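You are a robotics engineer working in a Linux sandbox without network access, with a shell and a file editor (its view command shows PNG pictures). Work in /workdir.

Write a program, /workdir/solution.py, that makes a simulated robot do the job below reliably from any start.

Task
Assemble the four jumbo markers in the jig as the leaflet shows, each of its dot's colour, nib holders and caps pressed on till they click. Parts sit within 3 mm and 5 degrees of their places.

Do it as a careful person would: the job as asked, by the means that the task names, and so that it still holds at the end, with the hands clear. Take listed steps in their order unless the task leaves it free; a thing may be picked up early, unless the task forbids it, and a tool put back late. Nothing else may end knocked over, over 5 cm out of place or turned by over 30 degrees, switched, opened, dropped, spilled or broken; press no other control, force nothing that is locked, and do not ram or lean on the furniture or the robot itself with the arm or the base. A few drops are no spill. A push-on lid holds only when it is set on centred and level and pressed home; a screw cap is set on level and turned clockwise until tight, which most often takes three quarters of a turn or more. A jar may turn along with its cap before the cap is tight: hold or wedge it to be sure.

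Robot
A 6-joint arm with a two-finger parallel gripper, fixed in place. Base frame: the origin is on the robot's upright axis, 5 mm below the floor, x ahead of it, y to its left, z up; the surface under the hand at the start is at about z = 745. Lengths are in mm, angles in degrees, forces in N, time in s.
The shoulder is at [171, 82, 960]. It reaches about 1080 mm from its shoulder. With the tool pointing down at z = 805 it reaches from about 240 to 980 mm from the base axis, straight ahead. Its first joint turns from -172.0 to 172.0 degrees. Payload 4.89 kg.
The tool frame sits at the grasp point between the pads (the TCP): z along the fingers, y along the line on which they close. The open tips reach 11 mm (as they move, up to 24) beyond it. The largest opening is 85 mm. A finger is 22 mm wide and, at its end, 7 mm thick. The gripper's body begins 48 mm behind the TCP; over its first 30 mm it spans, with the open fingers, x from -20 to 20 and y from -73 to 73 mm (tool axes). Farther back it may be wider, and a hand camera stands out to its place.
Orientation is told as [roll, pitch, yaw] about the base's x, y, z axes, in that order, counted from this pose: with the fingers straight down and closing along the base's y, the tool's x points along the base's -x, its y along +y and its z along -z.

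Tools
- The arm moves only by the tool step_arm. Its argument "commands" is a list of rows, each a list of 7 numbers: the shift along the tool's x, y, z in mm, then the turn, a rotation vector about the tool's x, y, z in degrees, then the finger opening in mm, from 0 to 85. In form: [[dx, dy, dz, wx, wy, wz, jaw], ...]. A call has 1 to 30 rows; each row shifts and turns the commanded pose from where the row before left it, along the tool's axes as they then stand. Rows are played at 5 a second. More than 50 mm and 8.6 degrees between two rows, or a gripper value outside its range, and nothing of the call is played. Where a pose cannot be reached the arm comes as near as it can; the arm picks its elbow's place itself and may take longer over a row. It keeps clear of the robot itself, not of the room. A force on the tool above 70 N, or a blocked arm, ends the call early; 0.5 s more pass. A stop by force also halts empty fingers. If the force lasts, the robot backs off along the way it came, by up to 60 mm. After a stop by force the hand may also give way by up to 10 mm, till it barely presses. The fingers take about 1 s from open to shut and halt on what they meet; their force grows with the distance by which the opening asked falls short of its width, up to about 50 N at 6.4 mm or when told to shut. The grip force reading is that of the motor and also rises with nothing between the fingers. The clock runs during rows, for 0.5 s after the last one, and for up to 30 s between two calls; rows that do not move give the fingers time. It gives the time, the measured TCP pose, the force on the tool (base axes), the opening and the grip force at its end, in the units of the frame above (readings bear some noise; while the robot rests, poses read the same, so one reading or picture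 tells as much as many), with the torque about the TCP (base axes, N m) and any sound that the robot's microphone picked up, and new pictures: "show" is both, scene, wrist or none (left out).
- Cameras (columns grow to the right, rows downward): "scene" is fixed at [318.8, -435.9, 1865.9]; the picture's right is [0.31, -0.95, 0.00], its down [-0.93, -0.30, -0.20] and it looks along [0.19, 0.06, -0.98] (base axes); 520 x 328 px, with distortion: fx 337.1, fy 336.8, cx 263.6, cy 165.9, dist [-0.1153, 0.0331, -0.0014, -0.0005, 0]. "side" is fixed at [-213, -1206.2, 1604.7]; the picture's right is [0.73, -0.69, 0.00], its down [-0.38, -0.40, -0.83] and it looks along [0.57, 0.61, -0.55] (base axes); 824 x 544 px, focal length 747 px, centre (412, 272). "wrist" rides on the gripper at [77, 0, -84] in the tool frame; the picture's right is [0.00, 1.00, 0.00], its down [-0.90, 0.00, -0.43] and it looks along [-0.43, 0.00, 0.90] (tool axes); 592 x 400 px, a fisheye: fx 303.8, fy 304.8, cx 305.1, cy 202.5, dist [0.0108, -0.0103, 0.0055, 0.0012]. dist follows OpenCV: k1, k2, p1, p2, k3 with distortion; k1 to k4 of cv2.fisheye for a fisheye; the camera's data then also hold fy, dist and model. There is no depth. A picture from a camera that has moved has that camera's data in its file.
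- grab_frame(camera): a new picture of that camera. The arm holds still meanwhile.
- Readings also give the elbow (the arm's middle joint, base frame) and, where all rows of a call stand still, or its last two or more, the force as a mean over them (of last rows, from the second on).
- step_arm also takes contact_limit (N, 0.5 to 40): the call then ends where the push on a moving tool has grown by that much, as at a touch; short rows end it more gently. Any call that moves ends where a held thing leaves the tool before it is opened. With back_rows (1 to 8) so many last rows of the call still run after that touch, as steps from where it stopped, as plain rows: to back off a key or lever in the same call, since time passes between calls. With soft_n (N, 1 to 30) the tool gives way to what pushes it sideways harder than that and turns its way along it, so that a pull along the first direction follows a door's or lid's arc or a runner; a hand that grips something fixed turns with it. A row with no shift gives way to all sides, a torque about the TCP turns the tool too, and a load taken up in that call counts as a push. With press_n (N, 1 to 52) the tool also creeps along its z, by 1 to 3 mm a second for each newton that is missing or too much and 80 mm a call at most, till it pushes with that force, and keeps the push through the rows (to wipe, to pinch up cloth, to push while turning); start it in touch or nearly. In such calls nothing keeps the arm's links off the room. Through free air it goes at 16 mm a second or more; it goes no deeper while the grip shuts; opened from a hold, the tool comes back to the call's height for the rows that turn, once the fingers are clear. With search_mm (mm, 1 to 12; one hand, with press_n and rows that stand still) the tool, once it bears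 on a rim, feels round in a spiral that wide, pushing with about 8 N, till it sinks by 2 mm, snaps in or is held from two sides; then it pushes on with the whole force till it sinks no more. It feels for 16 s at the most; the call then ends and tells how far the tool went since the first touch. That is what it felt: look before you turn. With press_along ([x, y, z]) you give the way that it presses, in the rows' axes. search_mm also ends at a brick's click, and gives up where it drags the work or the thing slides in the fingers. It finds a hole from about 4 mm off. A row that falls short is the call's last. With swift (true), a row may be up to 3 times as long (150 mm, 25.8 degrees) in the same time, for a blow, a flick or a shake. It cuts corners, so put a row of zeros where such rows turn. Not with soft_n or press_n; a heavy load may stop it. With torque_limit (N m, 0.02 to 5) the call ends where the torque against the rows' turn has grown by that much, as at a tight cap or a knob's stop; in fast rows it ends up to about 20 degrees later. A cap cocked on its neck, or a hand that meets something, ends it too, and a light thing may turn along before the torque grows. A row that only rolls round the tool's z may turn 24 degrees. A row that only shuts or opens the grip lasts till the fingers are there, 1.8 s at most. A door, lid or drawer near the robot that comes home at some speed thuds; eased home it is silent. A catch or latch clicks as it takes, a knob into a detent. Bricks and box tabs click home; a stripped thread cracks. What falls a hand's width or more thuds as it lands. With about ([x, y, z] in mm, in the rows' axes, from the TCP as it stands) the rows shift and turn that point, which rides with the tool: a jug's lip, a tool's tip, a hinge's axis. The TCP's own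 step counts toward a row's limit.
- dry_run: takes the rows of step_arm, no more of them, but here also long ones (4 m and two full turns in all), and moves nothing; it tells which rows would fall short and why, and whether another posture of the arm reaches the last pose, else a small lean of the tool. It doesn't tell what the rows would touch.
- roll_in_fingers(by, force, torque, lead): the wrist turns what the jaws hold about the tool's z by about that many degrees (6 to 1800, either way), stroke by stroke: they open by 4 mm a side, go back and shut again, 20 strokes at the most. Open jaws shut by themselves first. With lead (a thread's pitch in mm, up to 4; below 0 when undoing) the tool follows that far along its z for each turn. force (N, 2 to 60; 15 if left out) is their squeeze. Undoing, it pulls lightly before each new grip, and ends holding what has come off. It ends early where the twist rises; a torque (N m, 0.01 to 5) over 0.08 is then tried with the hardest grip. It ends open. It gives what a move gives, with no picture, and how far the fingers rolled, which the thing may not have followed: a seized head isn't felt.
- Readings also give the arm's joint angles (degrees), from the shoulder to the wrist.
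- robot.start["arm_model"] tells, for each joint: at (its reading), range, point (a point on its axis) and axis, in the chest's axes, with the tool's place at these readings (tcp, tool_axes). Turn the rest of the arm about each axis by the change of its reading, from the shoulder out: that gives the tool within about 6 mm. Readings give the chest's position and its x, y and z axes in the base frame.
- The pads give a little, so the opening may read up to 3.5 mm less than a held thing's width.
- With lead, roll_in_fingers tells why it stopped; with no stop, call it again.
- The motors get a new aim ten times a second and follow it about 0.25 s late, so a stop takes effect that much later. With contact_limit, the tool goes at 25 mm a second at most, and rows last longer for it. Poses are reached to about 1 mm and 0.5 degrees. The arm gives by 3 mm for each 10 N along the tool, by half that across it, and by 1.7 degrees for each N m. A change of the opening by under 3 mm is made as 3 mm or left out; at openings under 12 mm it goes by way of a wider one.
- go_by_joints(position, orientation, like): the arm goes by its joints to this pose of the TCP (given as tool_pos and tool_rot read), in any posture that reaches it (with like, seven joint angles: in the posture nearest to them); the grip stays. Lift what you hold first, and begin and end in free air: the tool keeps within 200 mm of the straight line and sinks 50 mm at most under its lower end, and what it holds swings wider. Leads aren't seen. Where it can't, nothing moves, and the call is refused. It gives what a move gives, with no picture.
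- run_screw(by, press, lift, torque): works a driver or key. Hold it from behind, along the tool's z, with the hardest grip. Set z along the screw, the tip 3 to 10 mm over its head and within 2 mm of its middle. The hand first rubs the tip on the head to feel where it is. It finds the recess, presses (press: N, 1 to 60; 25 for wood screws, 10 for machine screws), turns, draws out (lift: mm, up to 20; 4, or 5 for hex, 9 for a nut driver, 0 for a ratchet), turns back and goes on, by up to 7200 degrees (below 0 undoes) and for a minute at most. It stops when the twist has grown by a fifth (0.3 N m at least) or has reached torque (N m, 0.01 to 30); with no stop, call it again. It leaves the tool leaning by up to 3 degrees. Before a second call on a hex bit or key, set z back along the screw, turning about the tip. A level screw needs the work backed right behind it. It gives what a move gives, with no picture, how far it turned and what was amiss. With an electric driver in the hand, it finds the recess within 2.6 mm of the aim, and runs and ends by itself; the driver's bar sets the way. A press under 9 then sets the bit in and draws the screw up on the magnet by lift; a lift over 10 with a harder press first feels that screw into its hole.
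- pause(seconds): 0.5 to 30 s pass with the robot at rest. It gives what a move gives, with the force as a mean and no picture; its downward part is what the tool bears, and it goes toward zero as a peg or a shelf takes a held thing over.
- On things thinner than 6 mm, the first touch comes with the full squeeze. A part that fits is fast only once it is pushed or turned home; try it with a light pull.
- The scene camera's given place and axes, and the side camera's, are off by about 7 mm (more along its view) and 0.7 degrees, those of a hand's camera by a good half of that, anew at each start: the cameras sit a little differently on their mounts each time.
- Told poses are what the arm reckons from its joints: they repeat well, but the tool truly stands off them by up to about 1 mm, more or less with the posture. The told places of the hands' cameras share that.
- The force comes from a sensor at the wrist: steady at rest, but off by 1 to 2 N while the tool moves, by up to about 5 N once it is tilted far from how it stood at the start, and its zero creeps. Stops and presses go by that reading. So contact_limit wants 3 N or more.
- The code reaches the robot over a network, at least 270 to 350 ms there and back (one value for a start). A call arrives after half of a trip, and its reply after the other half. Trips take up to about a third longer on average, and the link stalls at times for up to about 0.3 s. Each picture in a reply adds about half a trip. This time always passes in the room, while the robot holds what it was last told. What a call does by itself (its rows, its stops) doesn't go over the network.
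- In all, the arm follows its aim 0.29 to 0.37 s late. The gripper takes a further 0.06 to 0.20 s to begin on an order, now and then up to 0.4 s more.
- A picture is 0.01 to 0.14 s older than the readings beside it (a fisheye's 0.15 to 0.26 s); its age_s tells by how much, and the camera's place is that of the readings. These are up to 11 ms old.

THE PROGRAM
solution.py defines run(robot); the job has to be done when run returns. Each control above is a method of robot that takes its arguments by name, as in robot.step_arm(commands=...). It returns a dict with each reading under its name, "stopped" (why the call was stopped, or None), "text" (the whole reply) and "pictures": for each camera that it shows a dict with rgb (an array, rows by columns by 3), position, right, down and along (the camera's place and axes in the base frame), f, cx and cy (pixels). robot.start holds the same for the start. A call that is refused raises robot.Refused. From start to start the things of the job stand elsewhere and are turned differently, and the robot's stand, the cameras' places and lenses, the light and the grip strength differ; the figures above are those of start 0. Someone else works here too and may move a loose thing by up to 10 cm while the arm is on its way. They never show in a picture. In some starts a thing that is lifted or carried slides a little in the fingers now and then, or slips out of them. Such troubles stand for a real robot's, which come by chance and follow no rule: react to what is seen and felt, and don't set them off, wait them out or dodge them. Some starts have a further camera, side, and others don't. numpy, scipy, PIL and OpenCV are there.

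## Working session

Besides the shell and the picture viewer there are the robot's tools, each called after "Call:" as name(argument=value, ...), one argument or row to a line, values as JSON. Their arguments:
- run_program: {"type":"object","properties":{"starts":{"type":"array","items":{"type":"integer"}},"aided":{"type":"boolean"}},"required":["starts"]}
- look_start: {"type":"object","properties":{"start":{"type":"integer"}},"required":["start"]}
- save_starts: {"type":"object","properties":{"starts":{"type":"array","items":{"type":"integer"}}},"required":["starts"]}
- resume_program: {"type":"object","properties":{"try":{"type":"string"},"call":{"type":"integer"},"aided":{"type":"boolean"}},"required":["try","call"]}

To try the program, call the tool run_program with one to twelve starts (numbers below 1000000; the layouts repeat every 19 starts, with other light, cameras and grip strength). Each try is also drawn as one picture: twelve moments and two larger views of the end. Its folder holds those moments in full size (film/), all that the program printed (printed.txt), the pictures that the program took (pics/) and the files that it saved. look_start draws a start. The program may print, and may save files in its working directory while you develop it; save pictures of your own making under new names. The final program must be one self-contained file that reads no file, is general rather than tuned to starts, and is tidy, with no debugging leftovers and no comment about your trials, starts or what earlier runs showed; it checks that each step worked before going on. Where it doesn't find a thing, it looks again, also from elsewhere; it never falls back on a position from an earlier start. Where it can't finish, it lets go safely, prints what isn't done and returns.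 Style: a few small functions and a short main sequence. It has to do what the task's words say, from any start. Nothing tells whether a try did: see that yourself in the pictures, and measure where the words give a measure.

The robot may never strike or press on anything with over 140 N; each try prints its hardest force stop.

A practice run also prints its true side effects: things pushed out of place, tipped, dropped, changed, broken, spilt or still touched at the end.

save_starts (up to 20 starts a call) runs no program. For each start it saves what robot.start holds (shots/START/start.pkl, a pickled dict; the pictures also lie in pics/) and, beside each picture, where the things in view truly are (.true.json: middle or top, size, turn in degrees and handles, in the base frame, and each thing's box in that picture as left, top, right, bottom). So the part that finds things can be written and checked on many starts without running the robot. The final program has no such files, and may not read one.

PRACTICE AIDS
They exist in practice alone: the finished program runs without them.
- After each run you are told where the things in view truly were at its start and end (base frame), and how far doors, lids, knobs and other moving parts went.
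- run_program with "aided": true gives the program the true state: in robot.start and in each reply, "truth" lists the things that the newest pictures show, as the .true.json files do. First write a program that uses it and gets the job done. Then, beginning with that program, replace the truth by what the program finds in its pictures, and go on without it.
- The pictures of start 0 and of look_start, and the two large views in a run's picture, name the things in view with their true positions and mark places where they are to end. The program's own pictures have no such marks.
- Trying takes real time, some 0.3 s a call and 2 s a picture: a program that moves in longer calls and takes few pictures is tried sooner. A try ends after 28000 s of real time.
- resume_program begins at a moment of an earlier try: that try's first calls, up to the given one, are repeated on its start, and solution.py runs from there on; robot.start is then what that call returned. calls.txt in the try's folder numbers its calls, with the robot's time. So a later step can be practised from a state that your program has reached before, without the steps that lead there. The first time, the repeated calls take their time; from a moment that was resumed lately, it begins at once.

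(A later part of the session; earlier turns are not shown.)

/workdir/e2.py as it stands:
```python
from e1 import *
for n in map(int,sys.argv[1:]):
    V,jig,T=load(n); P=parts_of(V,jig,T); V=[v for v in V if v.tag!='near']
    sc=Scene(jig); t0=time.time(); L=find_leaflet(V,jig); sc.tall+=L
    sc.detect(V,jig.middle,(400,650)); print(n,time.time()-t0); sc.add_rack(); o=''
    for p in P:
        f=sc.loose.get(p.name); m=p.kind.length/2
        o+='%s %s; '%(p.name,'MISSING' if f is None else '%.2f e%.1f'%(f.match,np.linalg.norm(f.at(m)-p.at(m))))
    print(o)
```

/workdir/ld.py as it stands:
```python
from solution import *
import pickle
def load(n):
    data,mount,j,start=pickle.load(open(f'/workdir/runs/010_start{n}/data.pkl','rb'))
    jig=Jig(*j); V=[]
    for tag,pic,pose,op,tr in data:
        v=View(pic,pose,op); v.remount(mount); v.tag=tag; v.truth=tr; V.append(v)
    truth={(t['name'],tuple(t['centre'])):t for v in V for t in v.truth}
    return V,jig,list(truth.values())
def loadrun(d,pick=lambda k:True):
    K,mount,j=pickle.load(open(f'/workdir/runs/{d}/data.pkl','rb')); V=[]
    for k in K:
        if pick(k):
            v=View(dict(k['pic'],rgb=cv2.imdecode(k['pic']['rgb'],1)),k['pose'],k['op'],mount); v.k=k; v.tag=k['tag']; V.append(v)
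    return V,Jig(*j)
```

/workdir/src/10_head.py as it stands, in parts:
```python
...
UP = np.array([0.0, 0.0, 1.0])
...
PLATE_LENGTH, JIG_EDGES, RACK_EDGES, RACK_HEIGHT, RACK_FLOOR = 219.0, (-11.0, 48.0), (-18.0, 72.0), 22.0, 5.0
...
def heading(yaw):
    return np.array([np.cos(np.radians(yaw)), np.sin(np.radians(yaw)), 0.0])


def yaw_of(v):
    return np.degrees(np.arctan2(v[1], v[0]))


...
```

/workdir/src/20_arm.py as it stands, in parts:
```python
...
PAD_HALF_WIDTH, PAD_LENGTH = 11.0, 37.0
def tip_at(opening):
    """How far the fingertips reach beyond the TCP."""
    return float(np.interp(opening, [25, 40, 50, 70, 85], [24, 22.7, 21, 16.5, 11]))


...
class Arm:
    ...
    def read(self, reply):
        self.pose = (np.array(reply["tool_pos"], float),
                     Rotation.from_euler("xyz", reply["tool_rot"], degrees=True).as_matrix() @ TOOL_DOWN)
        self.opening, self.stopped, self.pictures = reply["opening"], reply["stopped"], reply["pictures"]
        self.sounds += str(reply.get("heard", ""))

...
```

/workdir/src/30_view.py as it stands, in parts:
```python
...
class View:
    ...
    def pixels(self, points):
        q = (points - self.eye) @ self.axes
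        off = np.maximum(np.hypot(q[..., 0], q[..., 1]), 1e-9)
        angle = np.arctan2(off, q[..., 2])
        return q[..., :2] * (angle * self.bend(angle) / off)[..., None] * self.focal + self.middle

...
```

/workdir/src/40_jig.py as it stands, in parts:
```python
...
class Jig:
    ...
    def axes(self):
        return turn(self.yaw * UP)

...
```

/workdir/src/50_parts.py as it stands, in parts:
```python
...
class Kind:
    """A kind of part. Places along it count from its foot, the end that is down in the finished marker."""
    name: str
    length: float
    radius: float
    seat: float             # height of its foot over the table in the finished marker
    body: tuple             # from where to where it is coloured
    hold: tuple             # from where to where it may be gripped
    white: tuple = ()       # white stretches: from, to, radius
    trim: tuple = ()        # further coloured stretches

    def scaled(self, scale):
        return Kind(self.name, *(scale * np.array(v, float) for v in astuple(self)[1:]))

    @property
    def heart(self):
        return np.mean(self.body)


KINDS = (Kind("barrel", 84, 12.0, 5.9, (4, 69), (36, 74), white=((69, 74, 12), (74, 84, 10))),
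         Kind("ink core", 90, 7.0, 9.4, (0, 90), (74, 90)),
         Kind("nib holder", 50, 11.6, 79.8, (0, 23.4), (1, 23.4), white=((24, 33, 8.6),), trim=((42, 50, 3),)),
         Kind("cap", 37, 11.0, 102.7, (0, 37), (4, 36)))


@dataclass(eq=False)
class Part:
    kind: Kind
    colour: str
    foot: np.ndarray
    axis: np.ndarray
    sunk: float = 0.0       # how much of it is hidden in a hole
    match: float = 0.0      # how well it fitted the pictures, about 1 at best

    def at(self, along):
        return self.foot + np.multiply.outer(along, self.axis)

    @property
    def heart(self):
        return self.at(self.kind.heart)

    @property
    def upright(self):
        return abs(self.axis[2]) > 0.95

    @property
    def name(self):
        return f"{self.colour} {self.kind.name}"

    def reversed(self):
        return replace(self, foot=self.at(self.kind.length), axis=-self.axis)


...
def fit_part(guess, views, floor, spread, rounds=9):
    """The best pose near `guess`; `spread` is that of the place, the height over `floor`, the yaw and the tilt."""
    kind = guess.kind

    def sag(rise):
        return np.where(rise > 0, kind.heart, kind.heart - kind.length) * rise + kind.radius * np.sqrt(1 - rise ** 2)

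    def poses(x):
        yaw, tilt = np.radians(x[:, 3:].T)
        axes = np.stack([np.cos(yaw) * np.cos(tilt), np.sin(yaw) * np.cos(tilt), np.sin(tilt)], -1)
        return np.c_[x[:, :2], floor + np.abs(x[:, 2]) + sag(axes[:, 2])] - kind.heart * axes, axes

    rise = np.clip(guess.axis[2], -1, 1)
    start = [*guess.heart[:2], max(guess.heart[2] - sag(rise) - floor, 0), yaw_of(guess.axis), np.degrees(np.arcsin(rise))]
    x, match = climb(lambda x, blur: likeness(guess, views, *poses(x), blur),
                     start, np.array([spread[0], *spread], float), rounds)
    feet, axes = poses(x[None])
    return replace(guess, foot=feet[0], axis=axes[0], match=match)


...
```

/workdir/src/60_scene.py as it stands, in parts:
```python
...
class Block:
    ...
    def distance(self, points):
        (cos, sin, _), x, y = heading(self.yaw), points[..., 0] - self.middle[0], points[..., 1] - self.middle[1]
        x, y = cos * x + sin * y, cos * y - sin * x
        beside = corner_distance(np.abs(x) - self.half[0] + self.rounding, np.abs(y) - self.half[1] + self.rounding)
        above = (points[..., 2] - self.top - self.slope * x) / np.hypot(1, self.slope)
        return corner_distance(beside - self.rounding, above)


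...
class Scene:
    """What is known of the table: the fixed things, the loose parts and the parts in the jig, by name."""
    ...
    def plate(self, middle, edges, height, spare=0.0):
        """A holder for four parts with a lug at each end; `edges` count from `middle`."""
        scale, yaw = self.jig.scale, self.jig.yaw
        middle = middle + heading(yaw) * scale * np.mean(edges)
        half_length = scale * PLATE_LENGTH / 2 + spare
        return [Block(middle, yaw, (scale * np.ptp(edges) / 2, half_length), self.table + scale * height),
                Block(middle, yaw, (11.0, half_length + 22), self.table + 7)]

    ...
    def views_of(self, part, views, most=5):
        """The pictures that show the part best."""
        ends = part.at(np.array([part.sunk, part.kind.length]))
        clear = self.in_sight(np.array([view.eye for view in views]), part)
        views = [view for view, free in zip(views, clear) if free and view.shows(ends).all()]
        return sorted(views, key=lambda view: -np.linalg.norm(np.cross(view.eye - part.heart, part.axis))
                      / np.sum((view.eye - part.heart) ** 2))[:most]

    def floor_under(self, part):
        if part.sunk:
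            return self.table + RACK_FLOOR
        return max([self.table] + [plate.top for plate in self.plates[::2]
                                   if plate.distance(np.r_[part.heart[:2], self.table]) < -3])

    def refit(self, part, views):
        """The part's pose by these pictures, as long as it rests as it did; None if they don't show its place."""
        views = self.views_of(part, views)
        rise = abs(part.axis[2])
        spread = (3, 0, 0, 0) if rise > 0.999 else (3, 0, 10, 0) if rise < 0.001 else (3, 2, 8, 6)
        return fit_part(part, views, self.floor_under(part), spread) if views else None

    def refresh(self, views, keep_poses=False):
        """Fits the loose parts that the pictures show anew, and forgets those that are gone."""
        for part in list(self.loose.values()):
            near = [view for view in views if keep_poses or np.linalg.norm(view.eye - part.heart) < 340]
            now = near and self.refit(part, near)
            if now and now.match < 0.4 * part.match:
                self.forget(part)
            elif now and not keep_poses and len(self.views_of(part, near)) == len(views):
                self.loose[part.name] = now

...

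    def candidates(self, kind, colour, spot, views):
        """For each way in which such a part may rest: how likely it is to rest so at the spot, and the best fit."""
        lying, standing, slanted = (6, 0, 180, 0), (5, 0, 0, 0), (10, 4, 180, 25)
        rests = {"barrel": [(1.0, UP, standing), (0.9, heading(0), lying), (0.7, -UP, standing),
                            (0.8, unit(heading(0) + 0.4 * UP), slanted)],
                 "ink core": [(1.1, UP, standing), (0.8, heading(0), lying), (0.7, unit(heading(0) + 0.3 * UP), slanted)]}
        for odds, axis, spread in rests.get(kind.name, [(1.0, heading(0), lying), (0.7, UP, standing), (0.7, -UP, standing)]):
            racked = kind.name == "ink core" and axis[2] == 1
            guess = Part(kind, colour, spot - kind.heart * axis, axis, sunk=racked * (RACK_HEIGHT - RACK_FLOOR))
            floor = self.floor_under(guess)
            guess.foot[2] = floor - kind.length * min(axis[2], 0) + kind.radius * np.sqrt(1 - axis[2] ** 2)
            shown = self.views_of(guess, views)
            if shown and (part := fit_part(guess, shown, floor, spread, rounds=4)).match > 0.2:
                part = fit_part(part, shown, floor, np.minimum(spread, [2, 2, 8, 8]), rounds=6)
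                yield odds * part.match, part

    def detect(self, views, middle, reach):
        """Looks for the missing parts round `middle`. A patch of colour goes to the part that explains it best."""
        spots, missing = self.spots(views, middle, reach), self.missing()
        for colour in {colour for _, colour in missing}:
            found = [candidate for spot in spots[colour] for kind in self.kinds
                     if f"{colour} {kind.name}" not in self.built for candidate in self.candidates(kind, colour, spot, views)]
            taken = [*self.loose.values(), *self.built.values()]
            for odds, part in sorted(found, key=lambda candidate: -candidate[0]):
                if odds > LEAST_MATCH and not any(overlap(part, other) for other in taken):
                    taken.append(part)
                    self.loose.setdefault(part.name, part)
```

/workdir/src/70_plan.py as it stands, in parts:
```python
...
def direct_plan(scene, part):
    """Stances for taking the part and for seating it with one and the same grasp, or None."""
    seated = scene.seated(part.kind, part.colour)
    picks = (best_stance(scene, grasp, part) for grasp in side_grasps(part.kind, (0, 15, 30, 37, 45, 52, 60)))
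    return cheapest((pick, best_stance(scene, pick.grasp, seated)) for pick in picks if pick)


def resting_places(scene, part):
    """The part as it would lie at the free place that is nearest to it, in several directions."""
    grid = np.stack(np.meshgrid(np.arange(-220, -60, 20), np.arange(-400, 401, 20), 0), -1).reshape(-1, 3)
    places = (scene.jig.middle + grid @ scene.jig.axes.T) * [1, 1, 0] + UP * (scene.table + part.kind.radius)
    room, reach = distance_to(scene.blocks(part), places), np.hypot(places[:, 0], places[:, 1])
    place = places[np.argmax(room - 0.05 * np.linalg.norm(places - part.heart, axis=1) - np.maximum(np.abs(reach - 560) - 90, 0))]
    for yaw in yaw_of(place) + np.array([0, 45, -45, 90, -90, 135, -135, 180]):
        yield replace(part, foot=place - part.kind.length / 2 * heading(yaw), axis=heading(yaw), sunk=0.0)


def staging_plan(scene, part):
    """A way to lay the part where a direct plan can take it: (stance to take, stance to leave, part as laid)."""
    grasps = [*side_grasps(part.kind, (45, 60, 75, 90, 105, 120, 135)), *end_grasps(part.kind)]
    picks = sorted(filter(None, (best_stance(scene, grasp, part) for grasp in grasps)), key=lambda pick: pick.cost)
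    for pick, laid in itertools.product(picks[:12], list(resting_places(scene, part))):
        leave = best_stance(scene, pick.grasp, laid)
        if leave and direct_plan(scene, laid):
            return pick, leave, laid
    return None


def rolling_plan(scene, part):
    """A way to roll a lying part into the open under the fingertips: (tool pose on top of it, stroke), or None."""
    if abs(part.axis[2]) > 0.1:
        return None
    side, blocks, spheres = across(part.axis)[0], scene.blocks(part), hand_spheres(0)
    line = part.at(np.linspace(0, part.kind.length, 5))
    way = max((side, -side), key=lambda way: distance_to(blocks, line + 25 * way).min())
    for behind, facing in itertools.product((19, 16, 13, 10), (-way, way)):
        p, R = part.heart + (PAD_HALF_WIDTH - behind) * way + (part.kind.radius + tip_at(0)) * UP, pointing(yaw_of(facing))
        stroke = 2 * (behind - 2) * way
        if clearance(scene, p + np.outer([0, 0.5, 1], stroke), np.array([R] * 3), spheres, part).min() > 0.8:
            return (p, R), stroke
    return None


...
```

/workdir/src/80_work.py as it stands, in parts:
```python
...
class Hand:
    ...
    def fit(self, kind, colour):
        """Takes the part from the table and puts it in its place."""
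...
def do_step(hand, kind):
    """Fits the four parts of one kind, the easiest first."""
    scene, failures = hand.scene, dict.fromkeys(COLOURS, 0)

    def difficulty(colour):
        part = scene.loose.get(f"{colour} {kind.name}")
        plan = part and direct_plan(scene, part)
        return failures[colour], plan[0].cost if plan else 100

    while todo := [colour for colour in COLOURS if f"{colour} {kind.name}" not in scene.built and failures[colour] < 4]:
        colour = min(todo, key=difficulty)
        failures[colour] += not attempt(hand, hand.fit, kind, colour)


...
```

View /workdir/v/a.png

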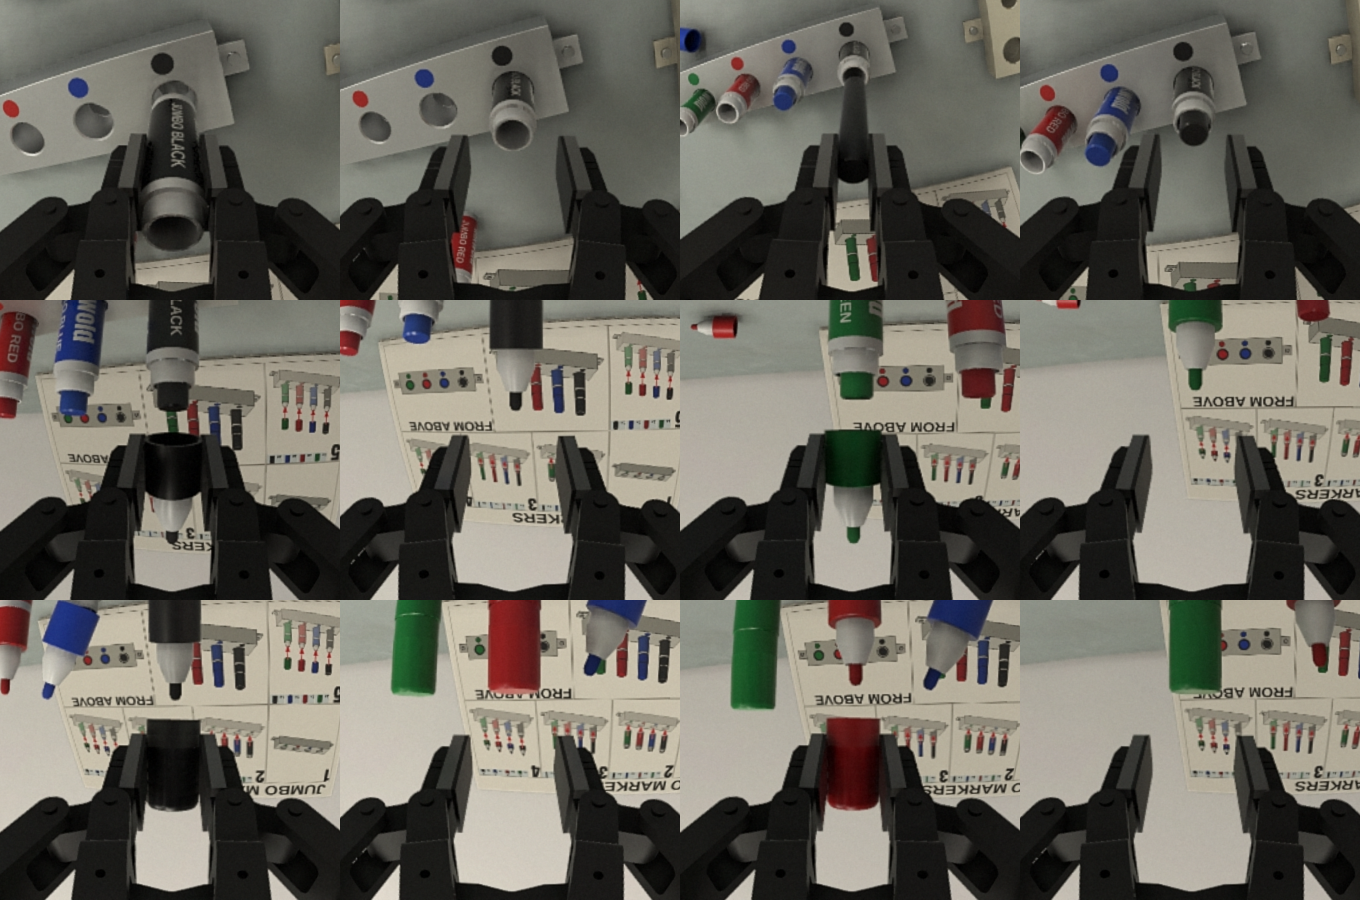

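```bash
cd /workdir && python - <<'E'
s=open('src/50_parts.py').read()
a=s.index('    @property\n    def heart(self):\n        return np.mean'); b=s.index('KINDS = ')
s=s[:a]+'''    @property
    def heart(self):
        return np.mean(self.body)

    def sag(self, rise):
        """How far the part hangs under its heart when its axis rises by that sine."""
        rims = [(0, self.radius), (self.body[1], self.radius)] + [(end, radius) for _, end, radius in (*self.white, *self.trim)]
        return np.max([(self.heart - along) * rise + radius * np.sqrt(1 - rise ** 2) for along, radius in rims], 0)


'''+s[b:]
s=s.replace('''    def sag(rise):
        return np.where(rise > 0, kind.heart, kind.heart - kind.length) * rise + kind.radius * np.sqrt(1 - rise ** 2)

''','').replace("+ sag(axes[:, 2])]","+ kind.sag(axes[:, 2])]").replace("- sag(rise) - floor","- kind.sag(rise) - floor")
s=s.replace('''

@dataclass(eq=False)
class Part:''','''
# How each kind may rest: how likely that is, the tilt of its axis over the table, and whether it leans on something.
RESTS = {"barrel": ((1.0, 90, False), (0.9, 0, False), (0.7, -90, False), (0.8, 20, True)),
         "ink core": ((1.1, 90, False), (0.8, 0, False), (0.7, 20, True)),
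         "nib holder": ((1.0, 0, False), (1.0, -19, False), (0.7, 90, False)),
         "cap": ((1.0, 0, False), (0.7, 90, False))}


@dataclass(eq=False)
class Part:''')
s=s.replace('''    match: float = 0.0      #''','''    leaning: bool = False
    match: float = 0.0      #''')
s=s.replace('''    def reversed(self):''','''    def resting(self, floor, tilt):
        """The part with its heart over the same spot, but tilted so and resting on `floor`."""
        axis = heading(yaw_of(self.axis)) * np.cos(np.radians(tilt)) + UP * np.sin(np.radians(tilt))
        heart = np.r_[self.heart[:2], floor + self.kind.sag(axis[2])]
        return replace(self, foot=heart - self.kind.heart * axis, axis=axis)

    def reversed(self):''')
open('src/50_parts.py','w').write(s)

s=open('src/60_scene.py').read()
a=s.index('    def floor_under'); b=s.index('    def refresh')
s=s[:a]+'''    def floor_under(self, part):
        under = [plate.top for plate in self.plates[::2] if plate.distance(np.r_[part.heart[:2], self.table]) < -3]
        return self.table + RACK_FLOOR if part.sunk else max(under, default=self.table)

    def refit(self, part, views):
        """The part's pose by these pictures, if it has hardly moved; None if they don't show its place."""
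        views, floor = self.views_of(part, views), self.floor_under(part)
        guesses = [part]
        if part.kind.name == "nib holder" and not part.upright and len(views) > 1:
            guesses = [part.resting(floor, tilt) for _, tilt, _ in RESTS["nib holder"][:2]]
        spread = (3, 2, 8, 6) if part.leaning else (3, 0, 10, 0)
        return max((fit_part(guess, views, floor, spread) for guess in guesses if views), key=lambda fit: fit.match, default=None)

'''+s[b:]
a=s.index('    def candidates'); b=s.index('    def detect')
s=s[:a]+'''    def candidates(self, kind, colour, spot, views):
        """For each way in which such a part may rest: how likely it is to rest so at the spot, and the best fit."""
        for odds, tilt, leaning in RESTS[kind.name]:
            guess = Part(kind, colour, spot - kind.heart * UP, UP, leaning=leaning)
            if kind.name == "ink core" and tilt == 90 and (len(self.plates) == 2 or self.floor_under(guess) > self.table):
                guess.sunk = RACK_HEIGHT - RACK_FLOOR
            floor, spread = self.floor_under(guess), (10, 4, 180, 25) if leaning else (6, 0, 180, 0)
            guess = guess.resting(floor, tilt)
            shown = self.views_of(guess, views)
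            if shown and (part := fit_part(guess, shown, floor, spread, rounds=4)).match > 0.2:
                part = fit_part(part, shown, floor, np.minimum(spread, [2, 2, 8, 8]), rounds=6)
                yield odds * part.match, part

'''+s[b:]
open('src/60_scene.py','w').write(s)
s=open('src/70_plan.py').read()
s=s.replace("(0, 15, 30, 37, 45, 52, 60))","(0, 15, 30, 37, 45, 52, 60, 66))").replace("(45, 60, 75, 90, 105, 120, 135)","(45, 60, 71, 80, 90, 105, 120, 135)")
s=s.replace('''        yield replace(part, foot=place - part.kind.length / 2 * heading(yaw), axis=heading(yaw), sunk=0.0)''','''        yield replace(part, foot=place - part.kind.heart * heading(yaw), axis=heading(yaw), sunk=0.0, leaning=False)''')
s=s.replace("if abs(part.axis[2]) > 0.1:","if part.upright or part.leaning:").replace("part.heart + (PAD_HALF_WIDTH - behind) * way + (part.kind.radius + tip_at(0)) * UP","top + (PAD_HALF_WIDTH - behind) * way + tip_at(0) * UP")
s=s.replace('''    line = part.at(np.linspace(0, part.kind.length, 5))
''','''    line, top = part.at(np.linspace(0, part.kind.length, 5)), part.heart + UP * (part.kind.radius - 8 * part.axis[2])
''')
open('src/70_plan.py','w').write(s)
s=open('src/80_work.py').read()
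s=s.replace('''if f"{colour} {kind.name}" not in scene.built and failures[colour] < 4]''','''if f"{colour} {kind.name}" not in scene.built and failures[colour] < 2]''')
open('src/80_work.py','w').write(s)
E
./build.sh; export OMP_NUM_THREADS=1 OPENBLAS_NUM_THREADS=1; python e2.py 15 33; cat > e5.py <<'E'
from ld import *
V,jig=loadrun('011_start0',lambda k:k['tag']=='inspect' and 'nib' in k['cur'])
sc=Scene(jig)
for a,b in zip(V[::2],V[1::2]):
    sc.loose={}; t=min([t for t in a.k['truth'] if t['name'][0]=='n'],key=lambda t:np.linalg.norm(a.pixels(np.array(t['centre']))-[305,150]))
    sc.detect([a,b],np.array(t['centre']),(40,40)); p=sc.loose.get(a.k['cur'])
    if p: print(p.name,t['tilt'],p.axis.round(2),(p.at(25.5)-t['centre']).round(1),[round(float(fit_part(p.resting(sc.table,k),[a,b],sc.table,(3,0,10,0)).match),2) for k in (0,-10,-19,-22)])
E
python e5.py; ./build.sh dev
```

```text
15 17.488004207611084
black barrel 0.44 e0.6; black ink core 0.70 e1.2; blue barrel 0.82 e2.5; blue ink core 0.96 e1.0; red barrel 0.77 e0.9; red ink core 0.90 e0.9; green barrel 0.44 e1.2; green ink core 0.91 e0.8; black nib holder 0.52 e1.3; black cap 0.69 e1.0; blue nib holder 0.76 e1.6; blue cap 0.98 e1.2; red nib holder 0.86 e1.5; red cap 0.97 e1.4; green nib holder 0.63 e1.3; green cap 0.81 e0.5; 
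33 15.522528409957886
black barrel 0.55 e0.9; black ink core 0.75 e0.4; blue barrel 0.83 e1.7; blue ink core 0.99 e1.0; red barrel 0.82 e1.0; red ink core 0.92 e1.0; green barrel 0.63 e0.5; green ink core 0.94 e1.3; black nib holder 0.72 e1.6; black cap 0.82 e1.3; blue nib holder 0.89 e1.4; blue cap 0.99 e1.3; red nib holder 0.98 e1.2; red cap 1.00 e1.3; green nib holder 0.91 e2.0; green cap 0.92 e1.7; 
blue nib holder 90 [-0.41 -0.91  0.  ] [-0.   0.2 -0.3] [0.7, 0.58, 0.52, 0.48]
blue nib holder 109 [-0.4  -0.86 -0.33] [ 0.1 -0.3  1. ] [0.63, 0.73, 0.75, 0.66]
black nib holder 90 [0.66 0.75 0.  ] [-1.6 -0.8 -0.3] [0.77, 0.59, 0.49, 0.43]
black nib holder 110 [ 0.94  0.03 -0.33] [-0.8 -0.9  0. ] [0.57, 0.63, 0.72, 0.69]
black nib holder 110 [ 0.95  0.02 -0.33] [-0.7 -0.5  0. ] [0.61, 0.67, 0.67, 0.59]
black nib holder 110 [ 0.95  0.02 -0.33] [-0.4 -0.7  0. ] [0.61, 0.66, 0.68, 0.6]
green nib holder 90 [-0.29 -0.96  0.  ] [-0.5  0.1 -0.3] [0.78, 0.68, 0.6, 0.61]
red nib holder 90 [-0.52 -0.86  0.  ] [ 0.4 -0.1 -0.3] [0.93, 0.79, 0.68, 0.65]
blue nib holder 109 [-0.41 -0.85 -0.33] [-0.2 -0.2  1. ] [0.6, 0.7, 0.72, 0.63]
```

```bash
cd /workdir && wc -l src/*.py dev.py && cat build.sh
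```

```text
   74 src/10_head.py
  115 src/20_arm.py
   86 src/30_view.py
   81 src/40_jig.py
  163 src/50_parts.py
  207 src/60_scene.py
  191 src/70_plan.py
  291 src/80_work.py
   61 dev.py
 1269 total
cd /workdir; cat src/*.py > solution.py; if [ -n "$1" ]; then cat $1.py >> solution.py; fi
```

```bash
cd /workdir && cat src/10_head.py src/20_arm.py src/30_view.py
```

```text
"""Assembles four jumbo markers in the jig: barrels, ink cores, nib holders, caps.

Lengths are in mm and angles in degrees, in the robot's base frame unless said otherwise.
"""
import copy
import itertools
from dataclasses import astuple, dataclass, replace

import cv2
import numpy as np
from scipy.optimize import least_squares
from scipy.spatial.transform import Rotation

COLOURS = ("black", "blue", "red", "green")
UP = np.array([0.0, 0.0, 1.0])
TOOL_DOWN = np.diag([-1.0, 1.0, -1.0])
ROUGH_TABLE_Z = 742.0

# The kit's measures at scale 1; the scale of the kit at hand comes from the pitch of the jig's dots.
PITCH, DOT_RADIUS, DOT_TO_HOLE, JIG_HEIGHT = 52.0, 6.3, 24.0, 37.0
PLATE_LENGTH, JIG_EDGES, RACK_EDGES, RACK_HEIGHT, RACK_FLOOR = 219.0, (-11.0, 48.0), (-18.0, 72.0), 22.0, 5.0
LEAFLET_WIDTH, LEAFLET_HEIGHT, LEAFLET_LEAN = 410.0, 290.0, 25.0
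TABLE_FRONT, WALL_DISTANCE = 330.0, 440.0      # from the jig's dots
WHOLE_TABLE = (400, 660)                        # ahead of and beside the jig
LEAST_MATCH = 0.3


class Trouble(Exception):
    """A step did not work out."""


# ---------------------------------------------------------------- geometry

def unit(v):
    return v / np.linalg.norm(v, axis=-1, keepdims=True)


def turn(vector):
    """The rotation matrix of a rotation vector."""
    return Rotation.from_rotvec(vector, degrees=True).as_matrix()


def turn_of(matrix):
    """The rotation vector of a rotation matrix."""
    return Rotation.from_matrix(matrix).as_rotvec(degrees=True)


def heading(yaw):
    return np.array([np.cos(np.radians(yaw)), np.sin(np.radians(yaw)), 0.0])


def yaw_of(v):
    return np.degrees(np.arctan2(v[1], v[0]))


def wrap(angle):
    return (angle + 180.0) % 360.0 - 180.0


def angle_between(a, b):
    return np.degrees(np.arccos(np.clip(a @ b, -1.0, 1.0)))


def pointing(yaw, pitch=0.0, roll=0.0):
    """The tool's axes when it points down, faces `yaw`, and is pitched forward and rolled from there."""
    return turn(yaw * UP) @ turn([0, -pitch, 0]) @ turn([roll, 0, 0]) @ TOOL_DOWN


def across(axis):
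    """Two unit vectors at right angles to `axis`; the first is level."""
    first = np.cross(UP, axis)
    first = unit(first) if first @ first > 1e-8 else heading(0)
    return first, np.cross(axis, first)


# ---------------------------------------------------------------- the arm

SHOULDER = np.array([60.0, 0.0, 960.0])
UPPER_ARM, FOREARM, WRIST_OFFSET, WRIST_LINK, HAND_LENGTH = 425.0, 392.0, 134.0, 100.0, 242.0
PAD_HALF_WIDTH, PAD_LENGTH = 11.0, 37.0


def tip_at(opening):
    """How far the fingertips reach beyond the TCP."""
    return float(np.interp(opening, [25, 40, 50, 70, 85], [24, 22.7, 21, 16.5, 11]))


def posture(p, R):
    """For tool poses (n x 3, n x 3 x 3): whether the arm takes them with ease, and its wrist's points."""
    x, z = R[..., 0], R[..., 2]
    wrist = p - HAND_LENGTH * z - SHOULDER
    span = np.maximum(np.hypot(wrist[:, 0], wrist[:, 1]), WRIST_OFFSET)
    base = np.arctan2(wrist[:, 1], wrist[:, 0]) - np.arcsin(WRIST_OFFSET / span)
    out = np.stack([np.cos(base), np.sin(base), 0 * base], -1)
    left = np.cross(UP, out)
    link = unit(np.cross(z, left) + 1e-9)
    inner = wrist - WRIST_LINK * link
    reach, rise = (inner * out).sum(-1), inner[:, 2]
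    bend = np.arccos(np.clip((reach ** 2 + rise ** 2 - UPPER_ARM ** 2 - FOREARM ** 2)
                             / (2 * UPPER_ARM * FOREARM), -1, 1))
    lift = np.arctan2(reach, rise) - np.arctan2(FOREARM * np.sin(bend), UPPER_ARM + FOREARM * np.cos(bend))
    pitch = lift + bend + np.arctan2(link[:, 2], (link * out).sum(-1))
    roll = np.arctan2((np.cross(x, link) * z).sum(-1), -(link * x).sum(-1))
    easy = ((bend > np.radians(16)) & (bend < np.radians(150)) & (reach > 170) & (np.abs(base) < np.radians(160))
            & (pitch < np.radians(255)) & (pitch > np.radians(-50)) & (np.abs((z * left).sum(-1)) < 0.92)
            & (np.abs(roll) < np.radians(168)) & (z[:, 2] < -0.3) & (np.hypot(p[:, 0], p[:, 1]) > 300))
    joints = np.stack([wrist, wrist + 20 * link, inner + 25 * left, inner - 60 * left, inner - 140 * left], 1)
    return easy, joints + SHOULDER


def swing_and_twist(p, R):
    """Splits the tool's axes into a lean and a yaw, the yaw counted so that the last joint never wraps."""
    axis = np.cross(-UP, R[:, 2])
    swing = axis / max(np.linalg.norm(axis), 1e-9) * angle_between(-UP, R[:, 2])
    wrist = p - HAND_LENGTH * R[:, 2] - SHOULDER
    base = yaw_of(wrist) - np.degrees(np.arcsin(min(1.0, WRIST_OFFSET / np.hypot(*wrist[:2]))))
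    return swing, base + wrap(yaw_of(-(turn(-swing) @ R)[:, 0]) - base)


def poses_between(start, end, step=45.0):
    """Poses from `start` (left out) to `end`, a row apart; long ways curve round the robot."""
    (p0, R0), (p1, R1) = start, end
    (swing0, twist0), (swing1, twist1) = swing_and_twist(p0, R0), swing_and_twist(p1, R1)
    polar0, polar1 = (np.array([np.hypot(*p[:2]), np.arctan2(p[1], p[0]), p[2]]) for p in (p0, p1))
    length = np.linalg.norm((polar1 - polar0) * [1, max(polar0[0], polar1[0]), 1])
    turning = np.linalg.norm(swing1 - swing0), abs(twist1 - twist0)
    lean = np.sin(np.radians(max(np.linalg.norm(swing0), np.linalg.norm(swing1)) / 2))
    count = int(max(length / step, (np.hypot(*turning) + lean * turning[0]) / 8.0)) + 1
    t = np.linspace(0, 1, count + 1)[1:, None]
    if length > 200:
        r, a, z = (polar0 + t * (polar1 - polar0)).T
        p = np.stack([r * np.cos(a), r * np.sin(a), z], -1)
    else:
        p = p0 + t * (p1 - p0)
    return p, turn(swing0 + t * (swing1 - swing0)) @ turn((twist0 + t * (twist1 - twist0)) * UP) @ TOOL_DOWN


class Arm:
    """Moves the tool through poses of the base frame and keeps the last readings."""

    def __init__(self, robot):
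        self.robot, self.jaw, self.sounds = robot, 85.0, ""
        self.read(robot.start)
        self.aim = self.pose

    def read(self, reply):
        self.pose = (np.array(reply["tool_pos"], float),
                     Rotation.from_euler("xyz", reply["tool_rot"], degrees=True).as_matrix() @ TOOL_DOWN)
        self.opening, self.stopped, self.pictures = reply["opening"], reply["stopped"], reply["pictures"]
        self.sounds += str(reply.get("heard", ""))

    def play(self, rows, aim, **options):
        """One call; `aim` is the pose that its rows lead to. Tells whether the tool got there."""
        self.read(self.robot.step_arm(commands=np.asarray(rows, float).tolist(), **options))
        astray = np.linalg.norm(self.pose[0] - aim[0]) > 6 or np.linalg.norm(turn_of(self.pose[1] @ aim[1].T)) > 3
        self.aim = self.pose if self.stopped or astray else aim
        return not self.stopped and not astray

    def move(self, *waypoints, step=45.0, **options):
        """Goes through the waypoints, with a short rest at each; tells whether the last one was reached."""
        path = []
        for start, end in zip((self.aim,) + waypoints, waypoints):
            path += [start] * bool(path) + list(zip(*poses_between(start, end, step)))
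        for first in range(0, len(path), 30):
            part = path[first:first + 30]
            rows = [[*(R0.T @ (p1 - p0)), *turn_of(R0.T @ R1), self.jaw]
                    for (p0, R0), (p1, R1) in zip([self.aim] + part, part)]
            if not self.play(rows, part[-1], **options):
                return False
        return True

    def shift(self, by, **options):
        return self.move((self.aim[0] + by, self.aim[1]), **options)

    def wait(self, rows=1, **options):
        self.play([[0, 0, 0, 0, 0, 0, self.jaw]] * rows, self.aim, **options)

    def settle(self, rows=1, **options):
        """Stands still, and counts further moves from where the tool has come to rest."""
        self.wait(rows, **options)
        self.aim = self.pose

    def grip(self, opening):
        self.jaw = float(np.clip(opening, 0, 85))
        self.wait()

    def press(self, force, rows, **options):
        """Pushes straight down."""
        self.settle(rows, press_n=force, press_along=(-UP @ self.aim[1]).tolist(), **options)

# ---------------------------------------------------------------- pictures

CAMERA = np.array([77.0, 0.0, -84.0])
CAMERA_AXIS = np.array([-0.43, 0.0, 0.90])


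class View:
    """A picture of the wrist camera, with a map for each colour."""

    def __init__(self, picture, pose, opening, mount=np.zeros(6)):
        self.picture, self.tool, self.opening = picture, pose, opening
        self.focal = np.array([picture["f"], picture["fy"]])
        self.middle = np.array([picture["cx"], picture["cy"]])
        self.remount(mount)
        self.find_colours()

    def remount(self, mount):
        """Places the camera by its told pose and `mount`, a shift and a turn in its own axes."""
        left, _, right = np.linalg.svd(np.array([self.picture[k] for k in ("right", "down", "along")]).T)
        self.eye = self.picture["position"] + left @ right @ mount[:3]
        self.axes = left @ right @ turn(mount[3:])

    def bend(self, angle):
        k, a2 = self.picture["dist"], angle * angle
        return 1 + a2 * (k[0] + a2 * (k[1] + a2 * (k[2] + a2 * k[3])))

    def pixels(self, points):
        q = (points - self.eye) @ self.axes
        off = np.maximum(np.hypot(q[..., 0], q[..., 1]), 1e-9)
        angle = np.arctan2(off, q[..., 2])
        return q[..., :2] * (angle * self.bend(angle) / off)[..., None] * self.focal + self.middle

    def rays(self, pixels):
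        m = (pixels - self.middle) / self.focal
        angle = off = np.maximum(np.linalg.norm(m, axis=-1, keepdims=True), 1e-9)
        for _ in range(3):
            angle = off / self.bend(angle)
        return np.concatenate([m * np.sin(angle) / off, np.cos(angle)], -1) @ self.axes.T

    def on_level(self, pixels, z):
        rays = self.rays(pixels)
        return self.eye + rays * (z - self.eye[2]) / np.minimum(rays[..., 2:], -1e-3)

    def find_colours(self):
        """Maps how strong each colour and white are (about 1 on a part), whatever the light and its cast."""
        rgb = cv2.GaussianBlur(self.picture["rgb"].astype(np.float32), (0, 0), 0.6)
        grey = np.median(rgb[20:240:4, 100:-100:4].reshape(-1, 3), 0)
        rgb = rgb / np.maximum(grey, 1).astype(np.float32)
        maps = {}
        for k, (colour, purity) in enumerate((("red", 0.32), ("green", 0.21), ("blue", 0.32))):
            lead = rgb[..., k] - np.maximum(rgb[..., k - 1], rgb[..., k - 2])
            maps[colour] = lead / (purity * rgb[..., k] + 0.06)
        plain = 1 - np.clip(2 * np.max(list(maps.values()), 0) - 0.4, 0, 1)
        self.light = rgb.mean(-1)
        around = cv2.medianBlur((100 * self.light[::4, ::4]).clip(70, 255).astype(np.uint8), 31)
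        around = cv2.resize(around, self.light.shape[::-1]) / np.float32(100)
        maps["black"] = plain * -np.log(rgb.max(-1) / around + 0.08) / 0.8
        maps["white"] = np.log(rgb.min(-1) / around + 0.08) / 0.5 + 0.3
        self.maps = {name: values.clip(0, 1.5) for name, values in maps.items()}
        self.maps["light"] = self.light

    def sample(self, name, points):
        """That map's values where the points (m x n x 3) show."""
        return cv2.remap(self.maps[name], self.pixels(points).astype(np.float32), None, cv2.INTER_LINEAR)

    def shows(self, points):
        """Which points are in the picture and not behind the hand."""
        pixels = self.pixels(points)
        shown = ((pixels > 2) & (pixels < np.array(self.light.shape[::-1]) - 3)).all(-1)
        shown &= np.linalg.norm(pixels - self.middle, axis=-1) < 1.07 * self.focal[0]
        ray = (points - self.tool[0]) @ self.tool[1] - CAMERA
        for x in (PAD_HALF_WIDTH + 2, -PAD_HALF_WIDTH):
            share = (x - CAMERA[0]) / np.minimum(ray[..., 0], -1e-6)
            y, z = share * ray[..., 1], CAMERA[2] + share * ray[..., 2]
            shown &= (share > 1) | (z > tip_at(self.opening) + 3) | ((np.abs(y) < self.opening / 2 - 3) & (z > -28))
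        return shown

    def blobs(self, colour, least=12):
        """The pixels (n x 2) of each patch of that colour."""
        count, labels, stats, _ = cv2.connectedComponentsWithStats((self.maps[colour] > 0.5).astype(np.uint8))
        for label in range(1, count):
            x, y, width, height, area = stats[label]
            if least <= area < 20000:
                yield np.argwhere(labels[y:y + height, x:x + width] == label)[:, ::-1] + [float(x), float(y)]
```

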